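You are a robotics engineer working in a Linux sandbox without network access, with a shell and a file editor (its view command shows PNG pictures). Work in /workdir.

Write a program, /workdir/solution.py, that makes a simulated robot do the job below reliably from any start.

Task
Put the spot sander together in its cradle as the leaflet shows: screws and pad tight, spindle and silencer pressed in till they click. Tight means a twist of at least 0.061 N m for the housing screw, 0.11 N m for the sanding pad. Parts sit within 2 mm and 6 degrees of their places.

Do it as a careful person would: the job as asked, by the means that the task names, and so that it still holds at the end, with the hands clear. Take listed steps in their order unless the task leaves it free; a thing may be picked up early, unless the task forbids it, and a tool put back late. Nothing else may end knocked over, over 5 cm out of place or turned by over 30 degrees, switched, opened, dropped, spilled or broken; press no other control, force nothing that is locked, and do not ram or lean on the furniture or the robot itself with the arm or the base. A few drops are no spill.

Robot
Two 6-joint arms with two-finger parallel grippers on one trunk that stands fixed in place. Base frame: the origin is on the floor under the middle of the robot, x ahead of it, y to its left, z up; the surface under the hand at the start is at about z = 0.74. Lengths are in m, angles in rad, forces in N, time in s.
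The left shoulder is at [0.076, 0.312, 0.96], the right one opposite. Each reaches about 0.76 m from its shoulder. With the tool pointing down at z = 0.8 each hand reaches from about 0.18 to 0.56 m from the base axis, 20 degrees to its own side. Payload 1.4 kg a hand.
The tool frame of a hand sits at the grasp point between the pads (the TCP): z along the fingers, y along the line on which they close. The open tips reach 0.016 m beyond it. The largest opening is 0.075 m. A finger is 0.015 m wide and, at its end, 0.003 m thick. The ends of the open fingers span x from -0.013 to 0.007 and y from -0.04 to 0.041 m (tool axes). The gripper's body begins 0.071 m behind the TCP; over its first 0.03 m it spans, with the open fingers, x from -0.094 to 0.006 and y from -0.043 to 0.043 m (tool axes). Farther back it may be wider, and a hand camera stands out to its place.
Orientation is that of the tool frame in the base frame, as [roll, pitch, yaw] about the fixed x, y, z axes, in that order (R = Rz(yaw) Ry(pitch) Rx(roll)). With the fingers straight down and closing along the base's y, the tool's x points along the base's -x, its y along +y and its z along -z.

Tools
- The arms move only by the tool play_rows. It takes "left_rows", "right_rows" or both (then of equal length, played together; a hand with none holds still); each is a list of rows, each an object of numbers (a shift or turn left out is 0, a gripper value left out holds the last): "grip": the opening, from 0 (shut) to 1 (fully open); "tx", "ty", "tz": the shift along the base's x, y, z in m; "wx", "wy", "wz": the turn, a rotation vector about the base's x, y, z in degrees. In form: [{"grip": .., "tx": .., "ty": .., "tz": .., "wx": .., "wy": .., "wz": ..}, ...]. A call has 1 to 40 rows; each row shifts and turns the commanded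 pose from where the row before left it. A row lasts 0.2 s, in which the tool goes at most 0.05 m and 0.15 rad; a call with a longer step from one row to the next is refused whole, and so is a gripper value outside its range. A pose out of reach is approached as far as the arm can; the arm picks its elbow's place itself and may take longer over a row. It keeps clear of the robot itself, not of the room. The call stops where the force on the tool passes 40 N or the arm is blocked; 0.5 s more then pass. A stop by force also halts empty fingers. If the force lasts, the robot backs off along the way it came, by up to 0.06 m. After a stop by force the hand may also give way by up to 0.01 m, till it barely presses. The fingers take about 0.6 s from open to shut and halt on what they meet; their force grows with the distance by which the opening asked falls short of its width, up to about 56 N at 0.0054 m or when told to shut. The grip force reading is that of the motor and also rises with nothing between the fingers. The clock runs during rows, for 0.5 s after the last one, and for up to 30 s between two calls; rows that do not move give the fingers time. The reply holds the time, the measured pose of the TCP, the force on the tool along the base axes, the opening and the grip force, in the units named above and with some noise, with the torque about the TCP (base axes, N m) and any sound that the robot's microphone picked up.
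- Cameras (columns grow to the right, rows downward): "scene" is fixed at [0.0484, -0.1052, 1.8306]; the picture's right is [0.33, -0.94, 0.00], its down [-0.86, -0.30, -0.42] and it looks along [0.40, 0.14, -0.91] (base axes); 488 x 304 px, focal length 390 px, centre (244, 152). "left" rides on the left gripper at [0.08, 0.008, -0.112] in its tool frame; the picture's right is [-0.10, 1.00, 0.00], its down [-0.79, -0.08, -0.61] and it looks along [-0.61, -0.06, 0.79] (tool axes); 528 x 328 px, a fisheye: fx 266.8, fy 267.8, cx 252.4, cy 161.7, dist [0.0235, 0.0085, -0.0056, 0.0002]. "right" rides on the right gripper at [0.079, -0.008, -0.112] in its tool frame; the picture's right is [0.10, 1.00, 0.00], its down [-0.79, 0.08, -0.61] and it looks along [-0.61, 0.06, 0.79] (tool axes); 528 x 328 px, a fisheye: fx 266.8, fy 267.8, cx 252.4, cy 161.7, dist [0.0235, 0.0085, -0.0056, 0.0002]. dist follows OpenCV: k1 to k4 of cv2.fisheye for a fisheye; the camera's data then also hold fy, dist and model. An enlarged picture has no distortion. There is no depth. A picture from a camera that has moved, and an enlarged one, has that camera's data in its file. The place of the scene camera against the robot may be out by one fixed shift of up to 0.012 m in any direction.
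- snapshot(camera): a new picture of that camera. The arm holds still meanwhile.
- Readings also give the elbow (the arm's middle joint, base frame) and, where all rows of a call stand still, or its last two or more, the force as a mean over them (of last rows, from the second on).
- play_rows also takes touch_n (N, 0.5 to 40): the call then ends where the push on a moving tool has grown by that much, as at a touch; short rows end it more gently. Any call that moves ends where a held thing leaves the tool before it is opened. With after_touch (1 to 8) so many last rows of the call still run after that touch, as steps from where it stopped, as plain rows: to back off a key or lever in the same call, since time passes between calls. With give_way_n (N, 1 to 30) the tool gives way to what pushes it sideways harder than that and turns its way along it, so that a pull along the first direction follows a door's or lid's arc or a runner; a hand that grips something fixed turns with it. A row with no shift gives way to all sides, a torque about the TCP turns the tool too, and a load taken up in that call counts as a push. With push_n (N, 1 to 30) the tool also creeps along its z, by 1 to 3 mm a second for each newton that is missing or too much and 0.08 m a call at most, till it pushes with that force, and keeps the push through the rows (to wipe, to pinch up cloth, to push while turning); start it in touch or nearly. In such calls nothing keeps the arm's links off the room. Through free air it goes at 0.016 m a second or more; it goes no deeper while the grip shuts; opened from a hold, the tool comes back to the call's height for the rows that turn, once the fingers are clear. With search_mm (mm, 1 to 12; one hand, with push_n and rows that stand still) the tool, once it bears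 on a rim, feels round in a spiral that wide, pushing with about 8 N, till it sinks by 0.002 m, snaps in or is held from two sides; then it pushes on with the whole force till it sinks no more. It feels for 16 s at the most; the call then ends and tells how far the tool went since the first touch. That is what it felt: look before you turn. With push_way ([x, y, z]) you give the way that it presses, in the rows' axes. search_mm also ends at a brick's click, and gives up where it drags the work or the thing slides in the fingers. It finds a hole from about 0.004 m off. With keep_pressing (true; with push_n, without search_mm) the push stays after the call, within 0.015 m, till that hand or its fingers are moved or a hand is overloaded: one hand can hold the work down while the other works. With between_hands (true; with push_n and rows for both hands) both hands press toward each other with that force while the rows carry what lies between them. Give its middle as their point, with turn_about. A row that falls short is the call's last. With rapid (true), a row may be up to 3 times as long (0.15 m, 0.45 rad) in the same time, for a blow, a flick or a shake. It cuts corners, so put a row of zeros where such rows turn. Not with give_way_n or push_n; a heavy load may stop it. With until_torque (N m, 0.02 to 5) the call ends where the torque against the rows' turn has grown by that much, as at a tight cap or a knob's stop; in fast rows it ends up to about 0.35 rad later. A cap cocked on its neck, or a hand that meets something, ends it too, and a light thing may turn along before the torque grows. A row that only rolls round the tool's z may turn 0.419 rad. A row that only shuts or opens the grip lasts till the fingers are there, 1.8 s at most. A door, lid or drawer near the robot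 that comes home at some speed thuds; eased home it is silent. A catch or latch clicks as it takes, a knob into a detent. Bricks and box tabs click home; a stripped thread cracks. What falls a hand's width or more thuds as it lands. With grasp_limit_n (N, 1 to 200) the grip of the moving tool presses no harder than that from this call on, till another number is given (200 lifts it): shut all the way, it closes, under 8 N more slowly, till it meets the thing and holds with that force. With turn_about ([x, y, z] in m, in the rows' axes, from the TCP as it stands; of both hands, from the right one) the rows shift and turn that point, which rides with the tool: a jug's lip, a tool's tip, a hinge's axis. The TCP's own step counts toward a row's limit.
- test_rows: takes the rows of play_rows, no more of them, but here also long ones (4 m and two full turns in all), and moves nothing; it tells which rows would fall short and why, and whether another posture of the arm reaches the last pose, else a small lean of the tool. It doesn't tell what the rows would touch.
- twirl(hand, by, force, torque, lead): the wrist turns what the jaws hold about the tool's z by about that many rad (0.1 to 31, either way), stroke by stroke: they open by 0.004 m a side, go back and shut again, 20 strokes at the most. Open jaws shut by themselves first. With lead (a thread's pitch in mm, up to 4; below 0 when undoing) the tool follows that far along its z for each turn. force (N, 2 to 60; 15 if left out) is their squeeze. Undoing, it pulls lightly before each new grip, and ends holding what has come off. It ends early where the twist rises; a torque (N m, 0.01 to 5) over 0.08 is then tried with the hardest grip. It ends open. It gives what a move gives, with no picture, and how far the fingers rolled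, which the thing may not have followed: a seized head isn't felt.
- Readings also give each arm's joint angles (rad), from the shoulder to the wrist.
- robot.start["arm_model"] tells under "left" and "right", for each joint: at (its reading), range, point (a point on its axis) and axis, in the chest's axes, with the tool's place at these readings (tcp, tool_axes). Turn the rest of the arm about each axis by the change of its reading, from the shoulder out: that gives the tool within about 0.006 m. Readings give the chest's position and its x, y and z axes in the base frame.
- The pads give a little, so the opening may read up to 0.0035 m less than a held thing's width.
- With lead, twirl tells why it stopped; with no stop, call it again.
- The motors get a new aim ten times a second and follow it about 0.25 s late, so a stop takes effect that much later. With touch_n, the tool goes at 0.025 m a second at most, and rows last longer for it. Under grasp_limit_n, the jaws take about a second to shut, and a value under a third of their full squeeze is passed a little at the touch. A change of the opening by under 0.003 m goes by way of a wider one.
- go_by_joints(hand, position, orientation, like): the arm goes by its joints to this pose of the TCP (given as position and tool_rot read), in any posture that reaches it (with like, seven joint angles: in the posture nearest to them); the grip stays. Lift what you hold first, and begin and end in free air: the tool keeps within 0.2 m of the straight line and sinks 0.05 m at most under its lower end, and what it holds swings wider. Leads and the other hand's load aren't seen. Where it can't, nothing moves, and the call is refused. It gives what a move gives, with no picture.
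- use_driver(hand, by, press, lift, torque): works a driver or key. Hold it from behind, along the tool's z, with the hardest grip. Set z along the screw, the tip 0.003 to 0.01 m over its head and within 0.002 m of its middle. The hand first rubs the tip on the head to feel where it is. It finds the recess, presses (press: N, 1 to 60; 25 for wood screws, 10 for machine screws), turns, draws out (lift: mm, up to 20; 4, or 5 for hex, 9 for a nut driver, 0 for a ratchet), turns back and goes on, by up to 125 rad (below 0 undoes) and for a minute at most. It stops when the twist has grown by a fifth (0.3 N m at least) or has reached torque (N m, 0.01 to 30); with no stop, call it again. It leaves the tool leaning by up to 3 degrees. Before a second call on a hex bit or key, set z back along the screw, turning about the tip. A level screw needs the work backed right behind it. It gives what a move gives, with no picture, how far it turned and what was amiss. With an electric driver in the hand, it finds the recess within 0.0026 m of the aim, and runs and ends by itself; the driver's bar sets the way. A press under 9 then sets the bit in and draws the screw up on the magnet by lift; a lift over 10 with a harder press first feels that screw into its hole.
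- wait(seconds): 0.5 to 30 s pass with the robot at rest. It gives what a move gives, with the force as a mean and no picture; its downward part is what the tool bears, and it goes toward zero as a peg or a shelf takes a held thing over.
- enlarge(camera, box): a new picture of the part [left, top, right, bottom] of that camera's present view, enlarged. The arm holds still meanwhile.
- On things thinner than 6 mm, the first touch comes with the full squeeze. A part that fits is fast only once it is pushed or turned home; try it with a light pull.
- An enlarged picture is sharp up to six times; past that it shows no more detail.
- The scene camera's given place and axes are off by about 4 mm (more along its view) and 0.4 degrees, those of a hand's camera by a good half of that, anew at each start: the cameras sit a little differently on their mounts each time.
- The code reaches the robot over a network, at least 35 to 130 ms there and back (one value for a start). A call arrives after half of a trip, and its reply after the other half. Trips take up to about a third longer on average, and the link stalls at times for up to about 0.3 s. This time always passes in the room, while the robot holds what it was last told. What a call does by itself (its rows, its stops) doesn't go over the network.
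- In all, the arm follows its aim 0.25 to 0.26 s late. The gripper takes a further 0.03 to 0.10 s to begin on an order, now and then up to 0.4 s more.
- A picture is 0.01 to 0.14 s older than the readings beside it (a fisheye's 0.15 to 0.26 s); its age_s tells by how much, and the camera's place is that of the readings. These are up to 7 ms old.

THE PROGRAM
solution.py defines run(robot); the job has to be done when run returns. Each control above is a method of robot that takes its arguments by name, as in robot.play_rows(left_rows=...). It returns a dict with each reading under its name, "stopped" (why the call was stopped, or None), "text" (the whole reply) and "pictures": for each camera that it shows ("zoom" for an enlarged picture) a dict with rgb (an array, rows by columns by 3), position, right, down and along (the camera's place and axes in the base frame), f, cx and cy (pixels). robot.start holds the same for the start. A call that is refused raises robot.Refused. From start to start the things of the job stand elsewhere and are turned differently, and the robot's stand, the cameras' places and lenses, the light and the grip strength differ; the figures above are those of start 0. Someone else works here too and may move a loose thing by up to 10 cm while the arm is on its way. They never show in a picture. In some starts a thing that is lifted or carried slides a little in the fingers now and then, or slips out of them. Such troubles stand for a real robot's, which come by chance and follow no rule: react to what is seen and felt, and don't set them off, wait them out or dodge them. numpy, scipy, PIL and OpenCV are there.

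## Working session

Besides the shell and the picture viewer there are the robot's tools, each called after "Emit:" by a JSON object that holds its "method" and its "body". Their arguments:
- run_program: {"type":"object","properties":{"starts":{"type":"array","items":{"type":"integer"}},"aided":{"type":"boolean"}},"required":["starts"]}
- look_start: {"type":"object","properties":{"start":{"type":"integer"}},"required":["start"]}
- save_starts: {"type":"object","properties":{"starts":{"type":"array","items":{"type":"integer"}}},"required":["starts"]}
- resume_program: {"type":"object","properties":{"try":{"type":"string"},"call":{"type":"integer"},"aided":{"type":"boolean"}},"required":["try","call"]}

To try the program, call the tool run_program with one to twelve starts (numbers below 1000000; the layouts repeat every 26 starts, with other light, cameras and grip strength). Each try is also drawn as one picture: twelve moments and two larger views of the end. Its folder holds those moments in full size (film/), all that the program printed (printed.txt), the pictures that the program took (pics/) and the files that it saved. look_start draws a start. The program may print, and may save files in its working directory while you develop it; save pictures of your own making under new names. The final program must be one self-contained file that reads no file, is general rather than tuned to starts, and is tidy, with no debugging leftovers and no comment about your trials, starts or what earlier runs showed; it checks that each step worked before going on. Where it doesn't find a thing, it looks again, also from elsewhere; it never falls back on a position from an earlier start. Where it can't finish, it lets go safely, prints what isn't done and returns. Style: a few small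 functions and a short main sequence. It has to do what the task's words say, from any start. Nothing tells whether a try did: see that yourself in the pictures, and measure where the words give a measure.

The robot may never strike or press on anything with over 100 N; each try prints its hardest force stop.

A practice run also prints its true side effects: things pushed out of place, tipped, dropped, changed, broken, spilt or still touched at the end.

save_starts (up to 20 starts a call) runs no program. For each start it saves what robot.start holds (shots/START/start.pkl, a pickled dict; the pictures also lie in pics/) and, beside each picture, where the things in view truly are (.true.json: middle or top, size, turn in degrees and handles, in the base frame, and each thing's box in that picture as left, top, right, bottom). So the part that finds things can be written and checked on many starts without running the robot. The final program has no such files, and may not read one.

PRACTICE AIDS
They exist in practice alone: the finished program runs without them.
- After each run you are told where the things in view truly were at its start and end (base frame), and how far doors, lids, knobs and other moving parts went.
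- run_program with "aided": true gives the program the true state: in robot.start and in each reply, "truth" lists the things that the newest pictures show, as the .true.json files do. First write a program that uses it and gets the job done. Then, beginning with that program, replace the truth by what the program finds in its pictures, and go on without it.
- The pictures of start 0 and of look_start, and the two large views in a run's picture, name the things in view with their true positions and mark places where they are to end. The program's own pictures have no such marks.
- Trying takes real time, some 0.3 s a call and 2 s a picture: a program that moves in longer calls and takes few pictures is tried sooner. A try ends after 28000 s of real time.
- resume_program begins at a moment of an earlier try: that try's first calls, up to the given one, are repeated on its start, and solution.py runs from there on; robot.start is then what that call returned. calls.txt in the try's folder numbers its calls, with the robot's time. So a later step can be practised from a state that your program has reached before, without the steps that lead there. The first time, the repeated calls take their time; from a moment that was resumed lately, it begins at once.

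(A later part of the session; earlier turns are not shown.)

```bash
cd /workdir && wc -l src/*.py tools/*.py
```

```text
   138 src/a_kin.py
   139 src/b_shape.py
   139 src/c_models.py
   208 src/d_vision.py
   261 src/e_arm.py
   159 src/f_plan.py
   163 src/g_bench.py
   275 src/h_hands.py
    73 src/i_steps.py
    15 tools/an1.py
    24 tools/an10.py
    18 tools/an11.py
    16 tools/an2.py
    17 tools/an3.py
    22 tools/an4.py
    16 tools/an5.py
    14 tools/an6.py
    19 tools/an7.py
     7 tools/an8.py
    18 tools/an9.py
    31 tools/bp.py
    33 tools/cr.py
   112 tools/dev.py
    19 tools/downs.py
    25 tools/e2.py
    36 tools/e3.py
    23 tools/e4.py
     6 tools/ed.py
    44 tools/ex.py
    83 tools/ff.py
    43 tools/ff2.py
    19 tools/kin0.py
    15 tools/lay.py
    18 tools/lay2.py
     9 tools/lays.py
    48 tools/lib.py
    14 tools/mont.py
    49 tools/pf.py
    33 tools/pf2.py
    34 tools/pf3.py
     7 tools/pf4.py
    16 tools/sim.py
    16 tools/t1.py
    10 tools/t2.py
     7 tools/t3.py
     8 tools/v1.py
    62 tools/x1.py
    19 tools/x2.py
    33 tools/x3.py
    19 tools/x4.py
    21 tools/x5.py
    29 tools/x6.py
    19 tools/x7.py
    58 tools/x8.py
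  2759 total
```

```bash
cd /workdir && cat tools/x8.py && cat tools/dev.py
```

```text
def screw_x(bench,part,force,plan,every=2,slow=1,first={},limit=700):
    arm,stroke=longest_stroke(bench,part);h=arm.hand
    log('   stroke',h,len(stroke)*4,'lean',lean_of(stroke[0]),'from',head_of(part.goal@stroke[0]))
    bench.park(bench.other(arm))
    width=min(part.hold.width+0.008,WIDEST)
    bench.travel(arm,shifted(part.T@stroke[0],0.015*UP),width)
    def measure():
        match,off,T=check_seat(bench,arm,part);truths(bench,part.name,'spindle')
        if match>.45: part.sits=level(inv(part.seat.mate.T)@T,part.seat.pose[2,3]+off[2])
        return part.T[2,3]-part.goal[2,3]
    def one(force,every,**opt):
        height=part.T[2,3]-part.goal[2,3]
        poses=shifted(level(part.T,part.T[2,3]),max(2.5*MM-height,0)*(part.shape is SCREW)*UP)@stroke
        arm.settle(poses[0],0.012,2*MM,2);miss=gap(poses[0],arm.T)
        if part.shape is SCREW and height<2.5*MM: arm.go(shifted(poses[0],-.0025*UP))
        arm.grip(0,grasp_limit_n=force);held=arm.width;t0=np.array(Rec.last[h+'_ft_torque']);T0_=arm.T
        way=shifted(poses[[*range(0,len(poses)-1,every),-1]],-0.002*UP)
        if every==1 and slow>1:
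            q=[arm.aim_for(T) for T in way];aims=[forward(h,a+(b-a)*k/slow) for a,b in zip(q,q[1:]) for k in range(slow)]
        else: aims=[forward(h,arm.aim_for(T)) for T in way]
        r=arm.play(aims+aims[-1:],**opt)
        log('   stroke',force,opt,fmt(miss),'w %.1f %.1f'%(held*1e3,arm.width*1e3),'F',r[h+'_grip_force'],'turned %.0f'%(gap(T0_,arm.T)[5]/DEG),'off',(carry(arm.T@inv(stroke[0]),[0,0,part.hold.low])-carry(part.T,[0,0,part.hold.low]))*1e3,t0,np.array(r[h+'_ft_torque']),((joints(h,arm.aim)-arm.q)*1e3).round())
        arm.grip(width)
        done=np.argmin([np.linalg.norm(gap(T,arm.T)[3:]) for T in poses])
        arm.go(shifted(poses[done],.013*UP))
        arm.play([forward(h,arm.aim_for(T)) for T in shifted(poses[[*range(done,0,-4),0]],0.013*UP)],rapid=True)
        return r['stopped']
    last=1
    for k in range(40):
        if k%2==0 or last<1.8*MM:
            height=measure()
            if height<.75*MM or (k>5 and last-height<.03*MM) or Rec.t>limit: break
            last=height
        one(force,every,**first)
    for force,torque in plan:
        for k in range(3 if torque<.15 else 1):
            if Rec.t>limit: return
            stopped=one(force,1,until_torque=torque);measure()
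            if stopped: break
@guarded
def run(robot):
    st=start_no(robot)
    if st==0: tiles(robot)
    b=setup(robot);save(b,'setup')
    if st in(4,12,14,15):
        do(b,b.bronze);do(b,b.housing);s=b.screws[1];do(b,s)
        screw_x(b,s,20,[(45,.08),(45,.08),(56,.12),(56,.2),(56,.3),(56,1),(56,1)] if st!=14 else [(15,.08),(25,.08),(35,.1),(56,.15),(56,.3),(56,1)],
            every=4 if st in(12,15) else 2,first=dict(rapid=True) if st in(12,15) else dict(until_torque=.08),limit=560)
        for s in b.screws[2],b.screws[0]:
            if Rec.t<520: do(b,s)
    if st in(5,10):
        for p in(b.bearings[0],b.bronze,b.rotor,b.cylinder,*b.vanes,b.grey,b.bearings[1],b.housing):
            if Rec.t<560: do(b,p)
    if st in(0,3,6,19,9,13):
        for p in(b.bearings[0],b.bronze,b.rotor,b.cylinder,b.grey,b.bearings[1],b.housing,b.spindle): do(b,p)
        shots(b,b.arms[1],(0,0,.11),.03,.15,'top')
        do(b,b.pad)
        screw_x(b,b.pad,8,[(8,.13),(8,.2),(15,.4),(30,.8),(56,2)],slow=2 if st in(3,9,0) else 1,first=dict(until_torque=.13),limit=660)


# ---- development only
import pickle,time,os,base64,zlib,traceback
np.set_printoptions(precision=2,suppress=True,linewidth=200)
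DATA=[];I4=np.eye(4);VERBOSE=False
LOG=open('log.txt','w');T0=time.time()
class Rec:
    n=0;truth={};last=None;t=0
    def __init__(s,r): s.r=r;s.start=r.start;s.Refused=r.Refused;s.see(r.start)
    def see(s,r):
        if r.get('truth'): Rec.truth=r['truth']
        Rec.t=r.get('time_s',Rec.t)
    def __getattr__(s,k):
        f=getattr(s.r,k)
        def g(**kw):
            r=f(**kw);Rec.n+=1;s.see(r);Rec.last=r
            t=r.get('text','')
            odd=[l for l in t.split('\n') if l and not l.startswith(('stops so far','time_s','left_','right_','left joints allow','right joints allow','chest','truth','{','['))]
            if k not in('enlarge','snapshot') and odd: log('  !',' | '.join(odd)[:420])
            return r
        return g
def log(*a): LOG.write(f'{Rec.n} '+' '.join(str(round(float(x),2)) if isinstance(x,(float,np.floating)) else str(x) for x in a)+'\n');LOG.flush()
def fmt(d): return '['+' '.join('%.1f'%x for x in np.r_[d[:3]/MM,d[3:]/DEG])+']'
def fp(T): return fmt(gap(I4,T))
def draw(view,items,name):
    im=view.rgb.copy()
    for group,T in items:
        s=view.edges(group,T)
        if len(s)<1: continue
        uv,n,sg=view.project(s,T);o,c=view.nearest_edges(uv,n,sg,2)
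        for p,oo in zip(uv,o): cv2.circle(im,(int(p[0]*16),int(p[1]*16)),12,(0,255,0) if abs(oo)<1 else (255,0,255),-1,cv2.LINE_AA,4)
    cv2.putText(im,f'{Rec.n} {name}',(3,14),0,.5,(255,255,0),1)
    cv2.imwrite(f'o{Rec.n:04d}_{name}.jpg',im[...,::-1],[1,88])
_search=search
def search(view,group,T,*a,**k):
    f=_search(view,group,T,*a,**k)
    name=next((n for n,v in globals().items() if v is group[0][0]),'fingers')
    draw(view,[(group,f.T)],name)
    if f.match<.6 or VERBOSE: log('   see',name,f.match,f.count,fmt(gap(T,f.T)))
    return f
def origin(robot):
    o=max((x['centre'] for x in robot.start['truth'] if x['name']=='housing screw'),key=lambda c:c[1])
    return np.array([o[0]+.025,o[1]+.2,.74])
def from_truth(b,C,tr):
    k=0;nm={'bronze end plate':b.bronze,'slotted rotor':b.rotor,'motor cylinder':b.cylinder,'grey end plate':b.grey,'motor housing':b.housing}
    for x in tr:
        p=np.array(x['centre'])-C
        if x['name'] in nm: nm[x['name']].place=flat(p[0],p[1],0,(x['yaw']+(0 if 'rotor' in x['name'] else 90))*DEG)
        if x['name']=='ball bearing': b.bearings[k].place=flat(p[0],p[1]);k+=1
        if x['name']=='sander spindle': b.spindle.place=flat(*p,(x['yaw']-90)*DEG)@pose(R=rot((0,76.2*DEG,0)))@flat(0,0,-.038)
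def truths(b,*names):
    for x in Rec.truth:
        p=(np.array(x['centre'])-b.C)*1e3
        if np.hypot(*p[:2])<80 and any(n in x['name'] for n in names): log('   TRUE',x['name'],p.round(),x['yaw'],x['tilt'])
def save(b,name):
    st=dict(C=b.C,n=Rec.n,arms=[{**{k:v for k,v in a.__dict__.items() if k not in('robot','model','held')},'model':a.model.__dict__,'held':b.parts.index(a.held) if a.held else None} for a in b.arms],slots=b.slots,racks=[r.place for r in b.racks],parts=[dict(place=p.place,sits=p.sits,pose=p.seat.pose,rack=p.rack and p.rack.pose) for p in b.parts])
    pickle.dump(st,open(f's_{Rec.n:04d}_{name}.pkl','wb'));log('== saved',name,'real',round(time.time()-T0),'sim',Rec.t)
class Blank:
    pass
def restore(robot):
    st=pickle.loads(zlib.decompress(base64.b64decode(STATE)));init=Arm.__init__
    def bare(s,robot,hand,base): s.robot=robot;s.model=Calibration(hand,base)
    Arm.__init__=bare;b=Bench(robot,st['C']);Arm.__init__=init;b.C=st['C'];Rec.n=st['n']
    for a,d in zip(b.arms,st['arms']):
        a.model.__dict__.update(d.pop('model'));a.__dict__.update(d)
        if a.held is not None: a.held=b.parts[a.held]
    for p,d in zip(b.parts,st['parts']): p.place,p.sits,p.seat=d['place'],d['sits'],p.seat._replace(pose=d['pose']);p.rack=None if d['rack'] is None else p.rack._replace(pose=d['rack'])
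    for r,T in zip(b.racks,st['racks']): r.place=T
    b.slots=st['slots']
    return b
def setup(robot):
    C=origin(robot);b=Bench(robot,C);b.C=C;from_truth(b,C,robot.start['truth'])
    for a in b.arms:
        b.park(a);a.find_fingers()
    for a in b.arms:
        for k,(psi,lean,d) in enumerate(((0,15,.28),(-35,20,.22),(35,20,.22))):
            b.travel(a,b.viewpoint(a,np.array([0,0,.03]),d,psi*DEG,lean*DEG));b.sight(a,(0,-.005,.04),.13 if k==0 else .09,.06 if k==0 else .03)
        b.park(a)
    return b
def lean_of(T): return np.arcsin(-T[2,0])/DEG
def head_of(T): return np.arctan2(-T[0,1],T[1,1])/DEG
def start_no(robot): return int(os.getcwd().split('start')[-1].split('_')[0])
def do(b,part):
    for k in range(3):
        try:
            if part is b.bearings[0]: choose_twin(b,*b.bearings)
            put_in(b,fetch(b,part));truths(b,part.name);save(b,part.name.split()[0]);return
        except Trouble as e:
            log('TROUBLE',e)
            if any(a.held and a.width>part.hold.width/3 for a in b.arms) or part.place is None: raise
            for a in b.arms: a.held=None;b.park(a)
            tr=b.robot.snapshot(camera='scene')['truth']
            tr=[x for x in tr if np.hypot(*(np.array(x['centre'])-b.C)[:2])>.06]
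            if sum(x['name']=='ball bearing' for x in tr)==1: tr=tr+[x for x in tr if x['name']=='ball bearing']
            from_truth(b,b.C,tr)
    raise Trouble('gave up')
def guarded(f):
    def run(robot):
        robot=Rec(robot)
        try: f(robot)
        except Exception: log(' | '.join(l.strip() for l in traceback.format_exc().split('\n') if l.startswith('  File') or l[:1].strip())[-420:])
        log('END real',round(time.time()-T0),'cpu',round(time.process_time()),'sim',Rec.t);pickle.dump(DATA,open('data.pkl','wb'))
    return run
_correct=Calibration.correct
def correct(s,q,camera,seen,known,cov):
    DATA.append(('learn',s.hand,Rec.n,q.copy(),s.lash.copy(),camera.copy(),seen.T,seen.cov,seen.match,known.copy(),cov,s.x.copy()))
    return _correct(s,q,camera,seen,known,cov)
Calibration.correct=correct
def tiles(robot):
    for y in (0,82,164):
        for x in (0,116,232,348): robot.enlarge(camera='scene',box=[x,y,x+140,y+140])
```

```bash
cd /workdir && for s in 12 14; do echo "=== $s"; sed -n '/saved housing/,$p;/saved motor/,$p' runs/020_start$s/log.txt | awk '!seen[$0]++' | cut -c1-230 | tail -75; done
```

```text
=== 12
214    TRUE housing screw [-28. -16.  59.] -78.0 0
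218   ! stopped in row 18 (right hand): the torque grew by the amount asked; the commanded pose is now the measured one
218    stroke 56 {'until_torque': 0.12} [-1.1 -0.2 -0.3 -0.0 0.2 0.1] w 6.2 5.9 F 51.8 turned -62 off [1.23 1.12 2.86] [0.   0.07 0.06] [ 0.07 -0.05  0.02] [ 0.  0.  0.  0. -0.  0.]
222    result 0.92 41 [-0.1 0.0 -0.0 -0.3 -0.1 -0.0]
222    TRUE housing screw [-28. -15.  59.] -152.0 0
227   ! stopped in row 21 (right hand): the torque grew by the amount asked; the commanded pose is now the measured one
227    stroke 56 {'until_torque': 0.2} [0.8 2.3 0.7 0.9 0.4 -0.1] w 6.2 6.2 F 52.4 turned -68 off [2.15 1.8  2.64] [-0.05  0.06  0.05] [ 0.05 -0.01 -0.04] [ 0.  0.  0.  0. -0.  0.]
231    result 0.93 41 [-0.1 0.1 -0.1 -0.4 -0.2 -0.0]
231    TRUE housing screw [-28. -15.  59.] 137.0 0
235   ! stopped in row 9 (right hand): the held thing left the tool; the commanded pose is now the measured one
235    stroke 56 {'until_torque': 0.3} [1.6 0.1 0.9 -0.1 -0.6 0.2] w 5.9 0.0 F 39.9 turned -24 off [ 5.47 -1.59  2.63] [-0.03 -0.06 -0.02] [ 0.    0.   -0.02] [ 0. -0.  0. -0. -0.  0.]
239    result 0.93 41 [-0.1 0.1 -0.1 -0.2 -0.2 -0.0]
239    TRUE housing screw [-28. -15.  59.] 134.0 0
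244   ! stopped in row 10 (right hand): the held thing left the tool; the commanded pose is now the measured one
244    stroke 56 {'until_torque': 1} [-0.1 0.5 0.7 0.2 0.3 -0.1] w 5.9 0.0 F 40.6 turned -28 off [ 6.28 -3.22  1.83] [ 0.08 -0.02 -0.07] [-0.02 -0.03 -0.04] [ 0. -0.  0. -0. -0.  0.]
248    result 0.93 41 [-0.1 0.1 -0.0 -0.2 -0.1 -0.0]
248    TRUE housing screw [-28. -16.  59.] 134.0 0
252   ! stopped in row 11 (right hand): the held thing left the tool; the commanded pose is now the measured one
252    stroke 56 {'until_torque': 1} [-0.9 0.5 0.3 -0.4 -0.1 -0.0] w 6.2 0.0 F 40.7 turned -31 off [ 4.78 -2.9   2.56] [-0.08  0.03 -0.02] [-0.01 -0.03 -0.03] [ 0. -0.  0. -0.  0.  0.]
256    result 0.92 41 [-0.1 0.1 -0.1 -0.3 -0.2 -0.0]
256    TRUE housing screw [-29. -16.  59.] 135.0 0
256 ##### screw right ease 0.21 lean 30.0
258    in rack 0.89 [0.0 0.0 0.0 0.0 0.1 -0.0] [-24.2 -298.3 -0.0 -0.1 -0.1 0.5]
258    located [0.7 0.8 -0.0 -0.0 0.0 0.3]
263    width 7.0 in hand err [-0.8 0.0 -1.4 0.0 0.1 0.0]
265    held 0.67 [0.9 1.5 -0.5 -1.2 0.9 1.6]
265    seat ease -0.11 heading 64.14 lean 30.9
269    miss out -0.09 across -0.09 z 5.1 [ 0.91 -1.02  0.01] False [-4.  2.  8. -7. -3.  2.]
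271    miss out -0.63 across 0.87 z -1.6 [0.65 0.11 0.36] True [  1. -18.  31. -19.  -9.   3.]
273    miss out 1.61 across 0.66 z 0.4 [ 1.02 -0.19 -0.01] True [  1. -15.  27. -14. -12.   0.]
275    miss out 0.60 across 1.01 z -0.3 [0.86 0.12 0.02] True [  3. -14.  24. -14. -15.   3.]
277    miss out -1.27 across 0.74 z -1.5 [0.64 0.47 0.19] True [  5. -12.  21. -13. -16.   5.]
279    miss out 1.66 across 0.82 z 1.5 [0.99 0.05 0.21] True [  5. -10.  20.  -9. -19.   4.]
281    miss out -1.10 across -0.23 z -4.1 [0.5  0.49 0.2 ] True [  6.  -7.  11.  -4. -19.   4.]
283    down 0 out 0.19 across -0.41 in by 0.3 [0.5  0.41 0.14]
285    down 1 out -4.04 across 1.15 in by 0.3 [ 0.14  1.35 -0.07]
287    miss out -0.68 across 0.19 z -1.2 [0.42 0.03 0.24] True [  3.  -6.  20. -11. -11.   2.]
289    down 0 out 1.28 across -0.03 in by 0.3 [0.33 0.49 0.18]
291    down 1 out -2.00 across -0.22 in by 0.3 [0.17 0.61 0.12]
293    miss out 0.68 across 0.04 z 4.7 [0.47 0.15 0.27] True [  3. -10.  29. -19. -12.   2.]
295    miss out 0.31 across 0.37 z 0.4 [ 0.61  0.31 -0.09] True [  3.  -9.  19.  -9. -12.   0.]
297    miss out 0.14 across -0.49 z -0.2 [ 0.32  0.35 -0.03] True [  4.  -8.  15.  -8. -13.   3.]
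299    miss out -0.83 across 0.29 z -2.7 [0.48 0.33 0.29] True [  4.  -6.  12.  -5. -15.   4.]
301    miss out -0.15 across 0.51 z -1.2 [0.57 0.45 0.07] True [  3.  -8.  21. -13. -15.   2.]
303    miss out 0.50 across 0.03 z 0.0 [ 0.48  0.22 -0.16] True [  4.  -6.  20. -12. -14.   4.]
305    down 0 out 0.41 across -0.37 in by 0.2 [0.36 0.38 0.02]
307    down 1 out -3.02 across -0.43 in by 0.2 [ 0.24  0.64 -0.02]
309    miss out -1.03 across -0.16 z 1.3 [0.24 0.44 0.29] True [  5.  -8.  24. -17. -13.   5.]
311    down 0 out 0.16 across -0.47 in by 0.2 [0.42 0.36 0.27]
313    down 1 out -4.96 across -0.10 in by 0.2 [ 0.09  1.52 -0.28]
315    miss out 0.06 across -0.44 z 0.0 [0.34 0.37 0.14] True [  4.  -7.  18.  -9. -14.   5.]
317    miss out 0.01 across -0.49 z -1.7 [0.44 0.23 0.12] True [  4.  -4.  11.  -5. -16.   3.]
319    miss out 0.49 across 0.17 z 1.0 [0.6  0.38 0.05] True [  5.  -4.  15.  -9. -17.   3.]
321    down 0 out 0.67 across -0.38 in by 0.1 [0.49 0.78 0.08]
323    down 1 out -1.63 across -0.47 in by 0.1 [0.44 0.84 0.04]
325    miss out -0.14 across -1.18 z 0.3 [ 0.41  0.39 -0.13] True [  5.  -2.   8.  -3. -18.   3.]
327    miss out -0.13 across -1.58 z -1.4 [ 0.18  0.27 -0.12] False [  2.  -1.   8.  -2. -10.   4.]
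329    miss out -0.44 across 0.36 z -0.0 [ 0.55 -0.04  0.19] True [  4.   1.   7.  -2. -17.   5.]
331    miss out 1.32 across 0.99 z 5.2 [0.64 0.04 0.32] True [  3.  -6.  22. -14. -16.   4.]
333    miss out -1.16 across 0.45 z -3.0 [0.29 0.35 0.32] True [  3.  -6.  10.  -3. -14.   3.]
335    miss out -0.76 across 0.34 z -0.6 [ 0.29  0.47 -0.02] True [  3.  -6.  15.  -6. -14.   1.]
337    down 0 out 2.03 across 0.70 in by 0.1 [ 0.3   0.36 -0.04]
339    down 1 out -2.72 across 0.65 in by 0.0 [ 0.32  0.36 -0.07]
341    miss out 1.28 across 1.79 z 3.5 [ 0.66 -0.08  0.25] True [  3.  -5.  15.  -5. -14.   1.]
343    miss out 0.82 across 0.13 z 1.5 [ 0.36 -0.08 -0.24] True [  4.  -5.  10.  -2. -10.   1.]
345    down 0 out -0.36 across -0.79 in by 0.0 [ 0.16  0.36 -0.24]
347    down 1 out -4.54 across -0.21 in by 0.0 [ 0.08  1.45 -0.35]
349    miss out -0.48 across -1.76 z -0.2 [ 0.24  0.45 -0.21] True [  4.  -8.  11.  -4. -11.   1.]
351    miss out -0.72 across -3.12 z -2.8 [-0.02  0.23 -0.22] False [ 1. -6.  9. -3. -5.  3.]
353    miss out 0.04 across -0.17 z -1.9 [ 0.17 -0.03 -0.16] False [-3. -5. 13. -6. -3.  2.]
355    down 0 out 0.82 across 0.35 in by 0.1 [ 0.16  0.29 -0.14]
357    down 1 out -1.97 across 0.12 in by -0.0 [-0.11  0.47 -0.22]
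357 TROUBLE the screw does not go in
357 Traceback (most recent call last): | File "solution.py", line 1656, in run | File "solution.py", line 1717, in run | File "solution.py", line 1643, in do | File "solution.py", line 1471, in put_in | File "solution.py", line 14
357 END real 1356 cpu 17 sim 588.9
=== 14
213   ! stopped in row 7 (right hand): the torque grew by the amount asked; the commanded pose is now the measured one
213    stroke 25 {'until_torque': 0.08} [0.5 0.8 0.8 -0.0 -0.1 0.0] w 7.0 6.5 F 31.9 turned -20 off [ 0.81 -0.13  3.24] [-0.07 -0.01  0.01] [ 0.01  0.02 -0.01] [0. 0. 0. 0. 0. 0.]
217    result 0.9 41 [-0.0 0.2 -0.2 -0.7 -0.5 -0.0]
217    TRUE housing screw [-28. -16.  59.] -105.0 0
221   ! stopped in row 8 (right hand): the torque grew by the amount asked; the commanded pose is now the measured one
221    stroke 35 {'until_torque': 0.1} [-1.2 -1.3 0.5 -0.4 0.1 0.3] w 6.6 6.1 F 45.0 turned -24 off [ 0.36 -0.72  3.35] [-0.02  0.02  0.  ] [ 0.    0.02 -0.01] [0. 0. 0. 0. 0. 0.]
225    result 0.9 41 [-0.0 0.2 -0.2 -0.8 -0.6 -0.0]
225    TRUE housing screw [-28. -15.  59.] -112.0 0
229   ! stopped in row 27 (right hand): the held thing left the tool; the commanded pose is now the measured one
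229    stroke 56 {'until_torque': 0.15} [1.7 0.1 0.8 0.0 -0.2 0.1] w 6.8 0.0 F 43.3 turned -96 off [ 0.56 -1.72  7.66] [-0.08  0.07 -0.01] [-0.02  0.03 -0.05] [ 0.  0.  0.  0. -0.  0.]
233    result 0.88 41 [-0.0 0.2 -0.3 -0.7 -0.5 -0.0]
233    TRUE housing screw [-28. -16.  59.] -151.0 0
238   ! stopped in row 4 (right hand): the held thing left the tool; the commanded pose is now the measured one
238    stroke 56 {'until_torque': 0.3} [-1.1 1.6 0.8 0.3 0.1 0.1] w 6.6 0.0 F 44.4 turned -165 off [ 9.2  -7.53  4.06] [-0.05  0.06  0.02] [-0.05  0.06 -0.04] [ 0.  0.  0. -0.  0.  0.]
242    result 0.9 41 [-0.0 0.2 -0.2 -0.8 -0.5 -0.0]
242    TRUE housing screw [-29. -16.  59.] 141.0 0
247    stroke 56 {'until_torque': 1} [-1.1 0.0 0.6 -0.1 -0.4 -0.2] w 6.5 6.6 F 57.8 turned -179 off [ 2.75 -4.17  3.41] [ 0.03 -0.02 -0.01] [-0.03  0.05  0.02] [ -1.  36. -11.   4.   5.  17.]
251    result 0.89 41 [-0.0 0.2 -0.2 -0.7 -0.6 -0.0]
251    TRUE housing screw [-28. -15.  59.] 141.0 0
251 ##### screw right ease 0.8 lean 24.0
253    in rack 0.89 [-0.0 0.0 -0.0 0.0 -0.0 0.0] [-26.3 -298.1 -0.0 -0.1 -0.0 0.5]
253    located [-0.7 1.6 -0.0 -0.0 -0.1 0.4]
257    width 7.0 in hand err [-2.4 0.0 -1.3 -0.1 -0.2 -0.1]
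259    held 0.86 [1.2 -0.2 -0.1 0.2 0.7 -0.1]
259    seat ease 0.43 heading -20.05 lean 24.5
263    miss out 0.99 across -1.56 z 7.3 [ 0.51 -0.69 -0.2 ] False [-3.  5.  4. -8. -4.  1.]
265    miss out 0.53 across -0.43 z 2.0 [ 0.33 -0.17 -0.2 ] True [  1. -10.  12. -12. -11.   0.]
267    miss out 0.05 across -0.53 z 0.0 [ 0.08 -0.11  0.18] True [ -1.  -7.  -0.  -3. -11.   2.]
269    miss out 1.07 across 0.31 z 1.5 [ 0.28 -0.14  0.03] True [ -0. -10.   6.  -7. -11.  -0.]
271    down 0 out 0.12 across 0.41 in by 0.6 [0.03 0.24 0.06]
273    down 1 out 0.99 across -1.10 in by 1.0 [-0.2  -0.17 -0.23]
275    down 2 out 1.58 across -1.34 in by 2.8 [-0.13 -0.45 -0.6 ]
277    miss out -0.07 across 0.57 z -0.4 [-0.04  0.01  0.03] True [ -1. -11.   4.  -7. -11.  -0.]
279    miss out -0.97 across 0.75 z -0.6 [-0.17  0.1   0.03] True [-1. -9.  2. -7. -8. -1.]
281    miss out -1.06 across -0.71 z -1.4 [-0.57 -0.15  0.08] True [-1. -6. -4. -0. -3. -1.]
283    miss out -0.88 across 0.86 z -1.7 [-0.24  0.04 -0.12] True [-2. -7.  0. -2. -3. -3.]
285    miss out 0.69 across -0.12 z 0.9 [-0.28 -0.49  0.15] True [-3. -6.  4. -3. -1. -2.]
287    down 0 out 1.86 across -0.19 in by 0.8 [-0.42 -0.28  0.15]
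289    down 1 out -2.79 across -0.12 in by 0.7 [-0.69 -0.1   0.08]
291    miss out 0.45 across 1.12 z 0.8 [-0.25 -0.27  0.16] True [-4. -9. 11. -9. -0. -2.]
293    miss out -0.44 across -0.61 z -0.7 [-0.76 -0.44 -0.04] True [ -4. -10.  10. -10.   3.  -3.]
295    miss out 0.39 across -0.28 z 1.7 [-0.76 -0.5  -0.03] True [-5. -9.  8. -9.  5. -4.]
297    miss out -0.06 across -3.67 z -0.4 [-0.34 -0.3  -0.34] False [-2. -4. -4.  1. -3. -3.]
299    miss out -0.25 across 0.25 z -3.7 [ 0.34  0.27 -0.13] True [  3.  -4.  -2.  -1. -14.  -1.]
301    miss out 0.66 across -0.80 z 0.3 [ 0.24 -0.16 -0.07] True [  2.  -2.   3.  -4. -13.   1.]
303    miss out -0.28 across 1.38 z 0.5 [0.53 0.63 0.15] True [  2.  -4.   6.  -9. -16.   1.]
305    down 0 out -0.85 across 1.54 in by 0.0 [0.52 1.   0.11]
307    miss out -0.77 across -0.84 z -1.4 [ 0.24  0.37 -0.03] True [  3.  -4.   3.  -6. -16.   1.]
309    miss out -0.40 across -0.10 z -1.6 [0.43 0.6  0.06] True [  5.  -8.  14. -14. -20.   2.]
311    down 0 out -0.60 across -0.04 in by -0.0 [0.45 0.9  0.1 ]
313    down 1 out 0.65 across 5.76 in by 7.4 [ 1.48  0.79 -0.02]
315    miss out 0.61 across 0.90 z 3.6 [ 0.74  0.37 -0.08] True [  5.  -6.  16. -15. -23.   2.]
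317    miss out -1.36 across -0.22 z -2.9 [0.24 0.86 0.12] True [  5.  -5.   5.  -7. -24.   4.]
319    miss out -0.93 across 0.76 z -1.0 [0.68 0.54 0.14] True [  7.  -2.   6.  -7. -26.   5.]
321    miss out 0.85 across 0.26 z 2.6 [0.76 0.27 0.27] True [  6.  -3.  10.  -8. -24.   4.]
323    miss out -0.31 across -4.21 z 0.8 [ 0.36  0.51 -0.51] False [  3.  -5.   7.  -7. -15.  -0.]
325    miss out 0.75 across 0.49 z 1.0 [ 0.06 -0.14  0.11] False [-4. -0. -5.  1. -7. -0.]
327    miss out 0.52 across 0.75 z 0.2 [ 0.18 -0.06  0.06] True [-1. -0. -7.  2. -5. -2.]
329    down 0 out 1.25 across 0.24 in by -0.2 [-0.03  0.37  0.09]
331    down 1 out -3.35 across 0.34 in by -0.2 [-0.22  0.83  0.09]
333    miss out 0.90 across -1.52 z 2.4 [ 0.   -0.42 -0.13] True [-2. -5.  1. -5. -6. -3.]
335    miss out -1.69 across 0.30 z -3.6 [-0.09  0.31  0.04] True [-1. -6. -1. -3. -8. -0.]
337    miss out -0.07 across 0.82 z 1.5 [ 0.09  0.13 -0.04] True [ -1.  -9.  11. -11.  -7.  -1.]
339    miss out 0.19 across 0.08 z -1.7 [-0.08  0.19 -0.02] True [-1. -7.  5. -6. -6. -1.]
341    down 0 out 0.11 across 0.41 in by -0.1 [-0.3   0.44  0.03]
343    down 1 out 1.26 across 5.92 in by 3.2 [0.45 0.   0.13]
345    miss out 0.23 across 2.04 z -0.2 [ 0.02 -0.03  0.12] True [-1. -4.  3. -6. -8. -1.]
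347    miss out -0.56 across -0.34 z 0.4 [-0.31  0.05  0.07] True [ -1.  -7.  11. -12.  -5.  -1.]
349    down 0 out 0.75 across -1.34 in by 5.1 [-0.28 -0.26  0.04]
351    home 3.0 out 0.15 across -1.42 height 6.8 [-0.1   0.24 -0.26]
355    result 0.91 64 [0.1 0.1 4.7 -0.7 0.1 -0.0]
355    TRUE housing screw [-28. -15.  59.] 142.0 0
355    TRUE housing screw [ 29. -17.  64.] -110.0 0
355 == saved screw real 1390 sim 603.8
355 END real 1390 cpu 18 sim 603.8
```

```bash
cd /workdir && tail -25 runs/020_start13/log.txt | cut -c1-330; ls runs/020_start13 | tail -20
```

```text
186    miss out 0.13 across 0.12 z -0.1 [ 0.16  0.18 -0.1 ] True [ -1.  -2.  18. -15.  -3.  -5.]
188    down 0 out 0.63 across 0.12 in by 4.2 [ 0.03  0.31 -0.21]
190    home 3.0 out 0.04 across 0.15 height 0.1 [-0.03  0.06 -0.36]
194    result 0.86 335 [-0.1 0.1 -0.0 0.2 0.1 0.0]
194    TRUE motor housing [-1. -0. 66.] -89.0 0
194 == saved housing real 527 sim 278.4
194 ##### spindle right ease -0.27 lean -48.0
196    located [-3.2 4.8 -0.1 0.2 -0.2 6.2]
198    width 38.4 in hand err [-2.1 0.0 -1.7 0.1 0.1 -0.1]
200    held 0.69 [0.7 -0.1 0.4 -0.3 0.0 0.2]
200    seat ease -0.44 heading -78.99 lean -47.91
204    miss out -0.10 across -1.54 z -1.8 [-0.22  0.44 -0.33] False [-1.  6.  6. -8. -1. -3.]
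206    miss out 0.70 across -0.99 z 4.3 [-0.23  0.44  0.13] True [  4.   9.   0.   1. -15.   2.]
208    miss out -0.83 across -0.15 z 0.9 [0.13 0.24 0.01] True [  2.  14. -20.  19. -19.   0.]
210    down 0 out 0.65 across -0.24 in by 5.8 [0.25 0.24 0.09]
212    home 3.0 out 0.66 across 0.14 height 1.7 [ 0.17 -0.52  0.13]
213    force 4 [-0.3 -2.6 -3.6 -1.2 0.3 0.2]
214   ! heard: snap
214    force 8 [-0.1 -3.5 -6.5 -1.7 0.3 -0.1]
216    clicked [0.7 1.0 3.5 1.5 -0.4 0.0]
220    result 0.84 132 [-0.0 -0.0 -3.3 -0.4 -0.3 -0.1]
220    TRUE sander spindle [ 0. -0. 72.] 176.0 0
220 == saved spindle real 631 sim 317.4
220 Traceback (most recent call last): | File "solution.py", line 1656, in run | File "solution.py", line 1723, in run | NameError: name 'shots' is not defined
220 END real 631 cpu 23 sim 317.4
o0210_CRADLE.jpg
o0210_SPINDLE.jpg
o0212_CRADLE.jpg
o0212_SPINDLE.jpg
o0216_CRADLE.jpg
o0216_SPINDLE.jpg
o0220_CRADLE.jpg
o0220_SPINDLE.jpg
pics
printed.txt
s_0018_setup.pkl
s_0044_bearing.pkl
s_0069_bronze.pkl
s_0093_rotor.pkl
s_0123_cylinder.pkl
s_0146_grey.pkl
s_0167_bearing.pkl
s_0194_housing.pkl
s_0220_spindle.pkl
solution.py
```

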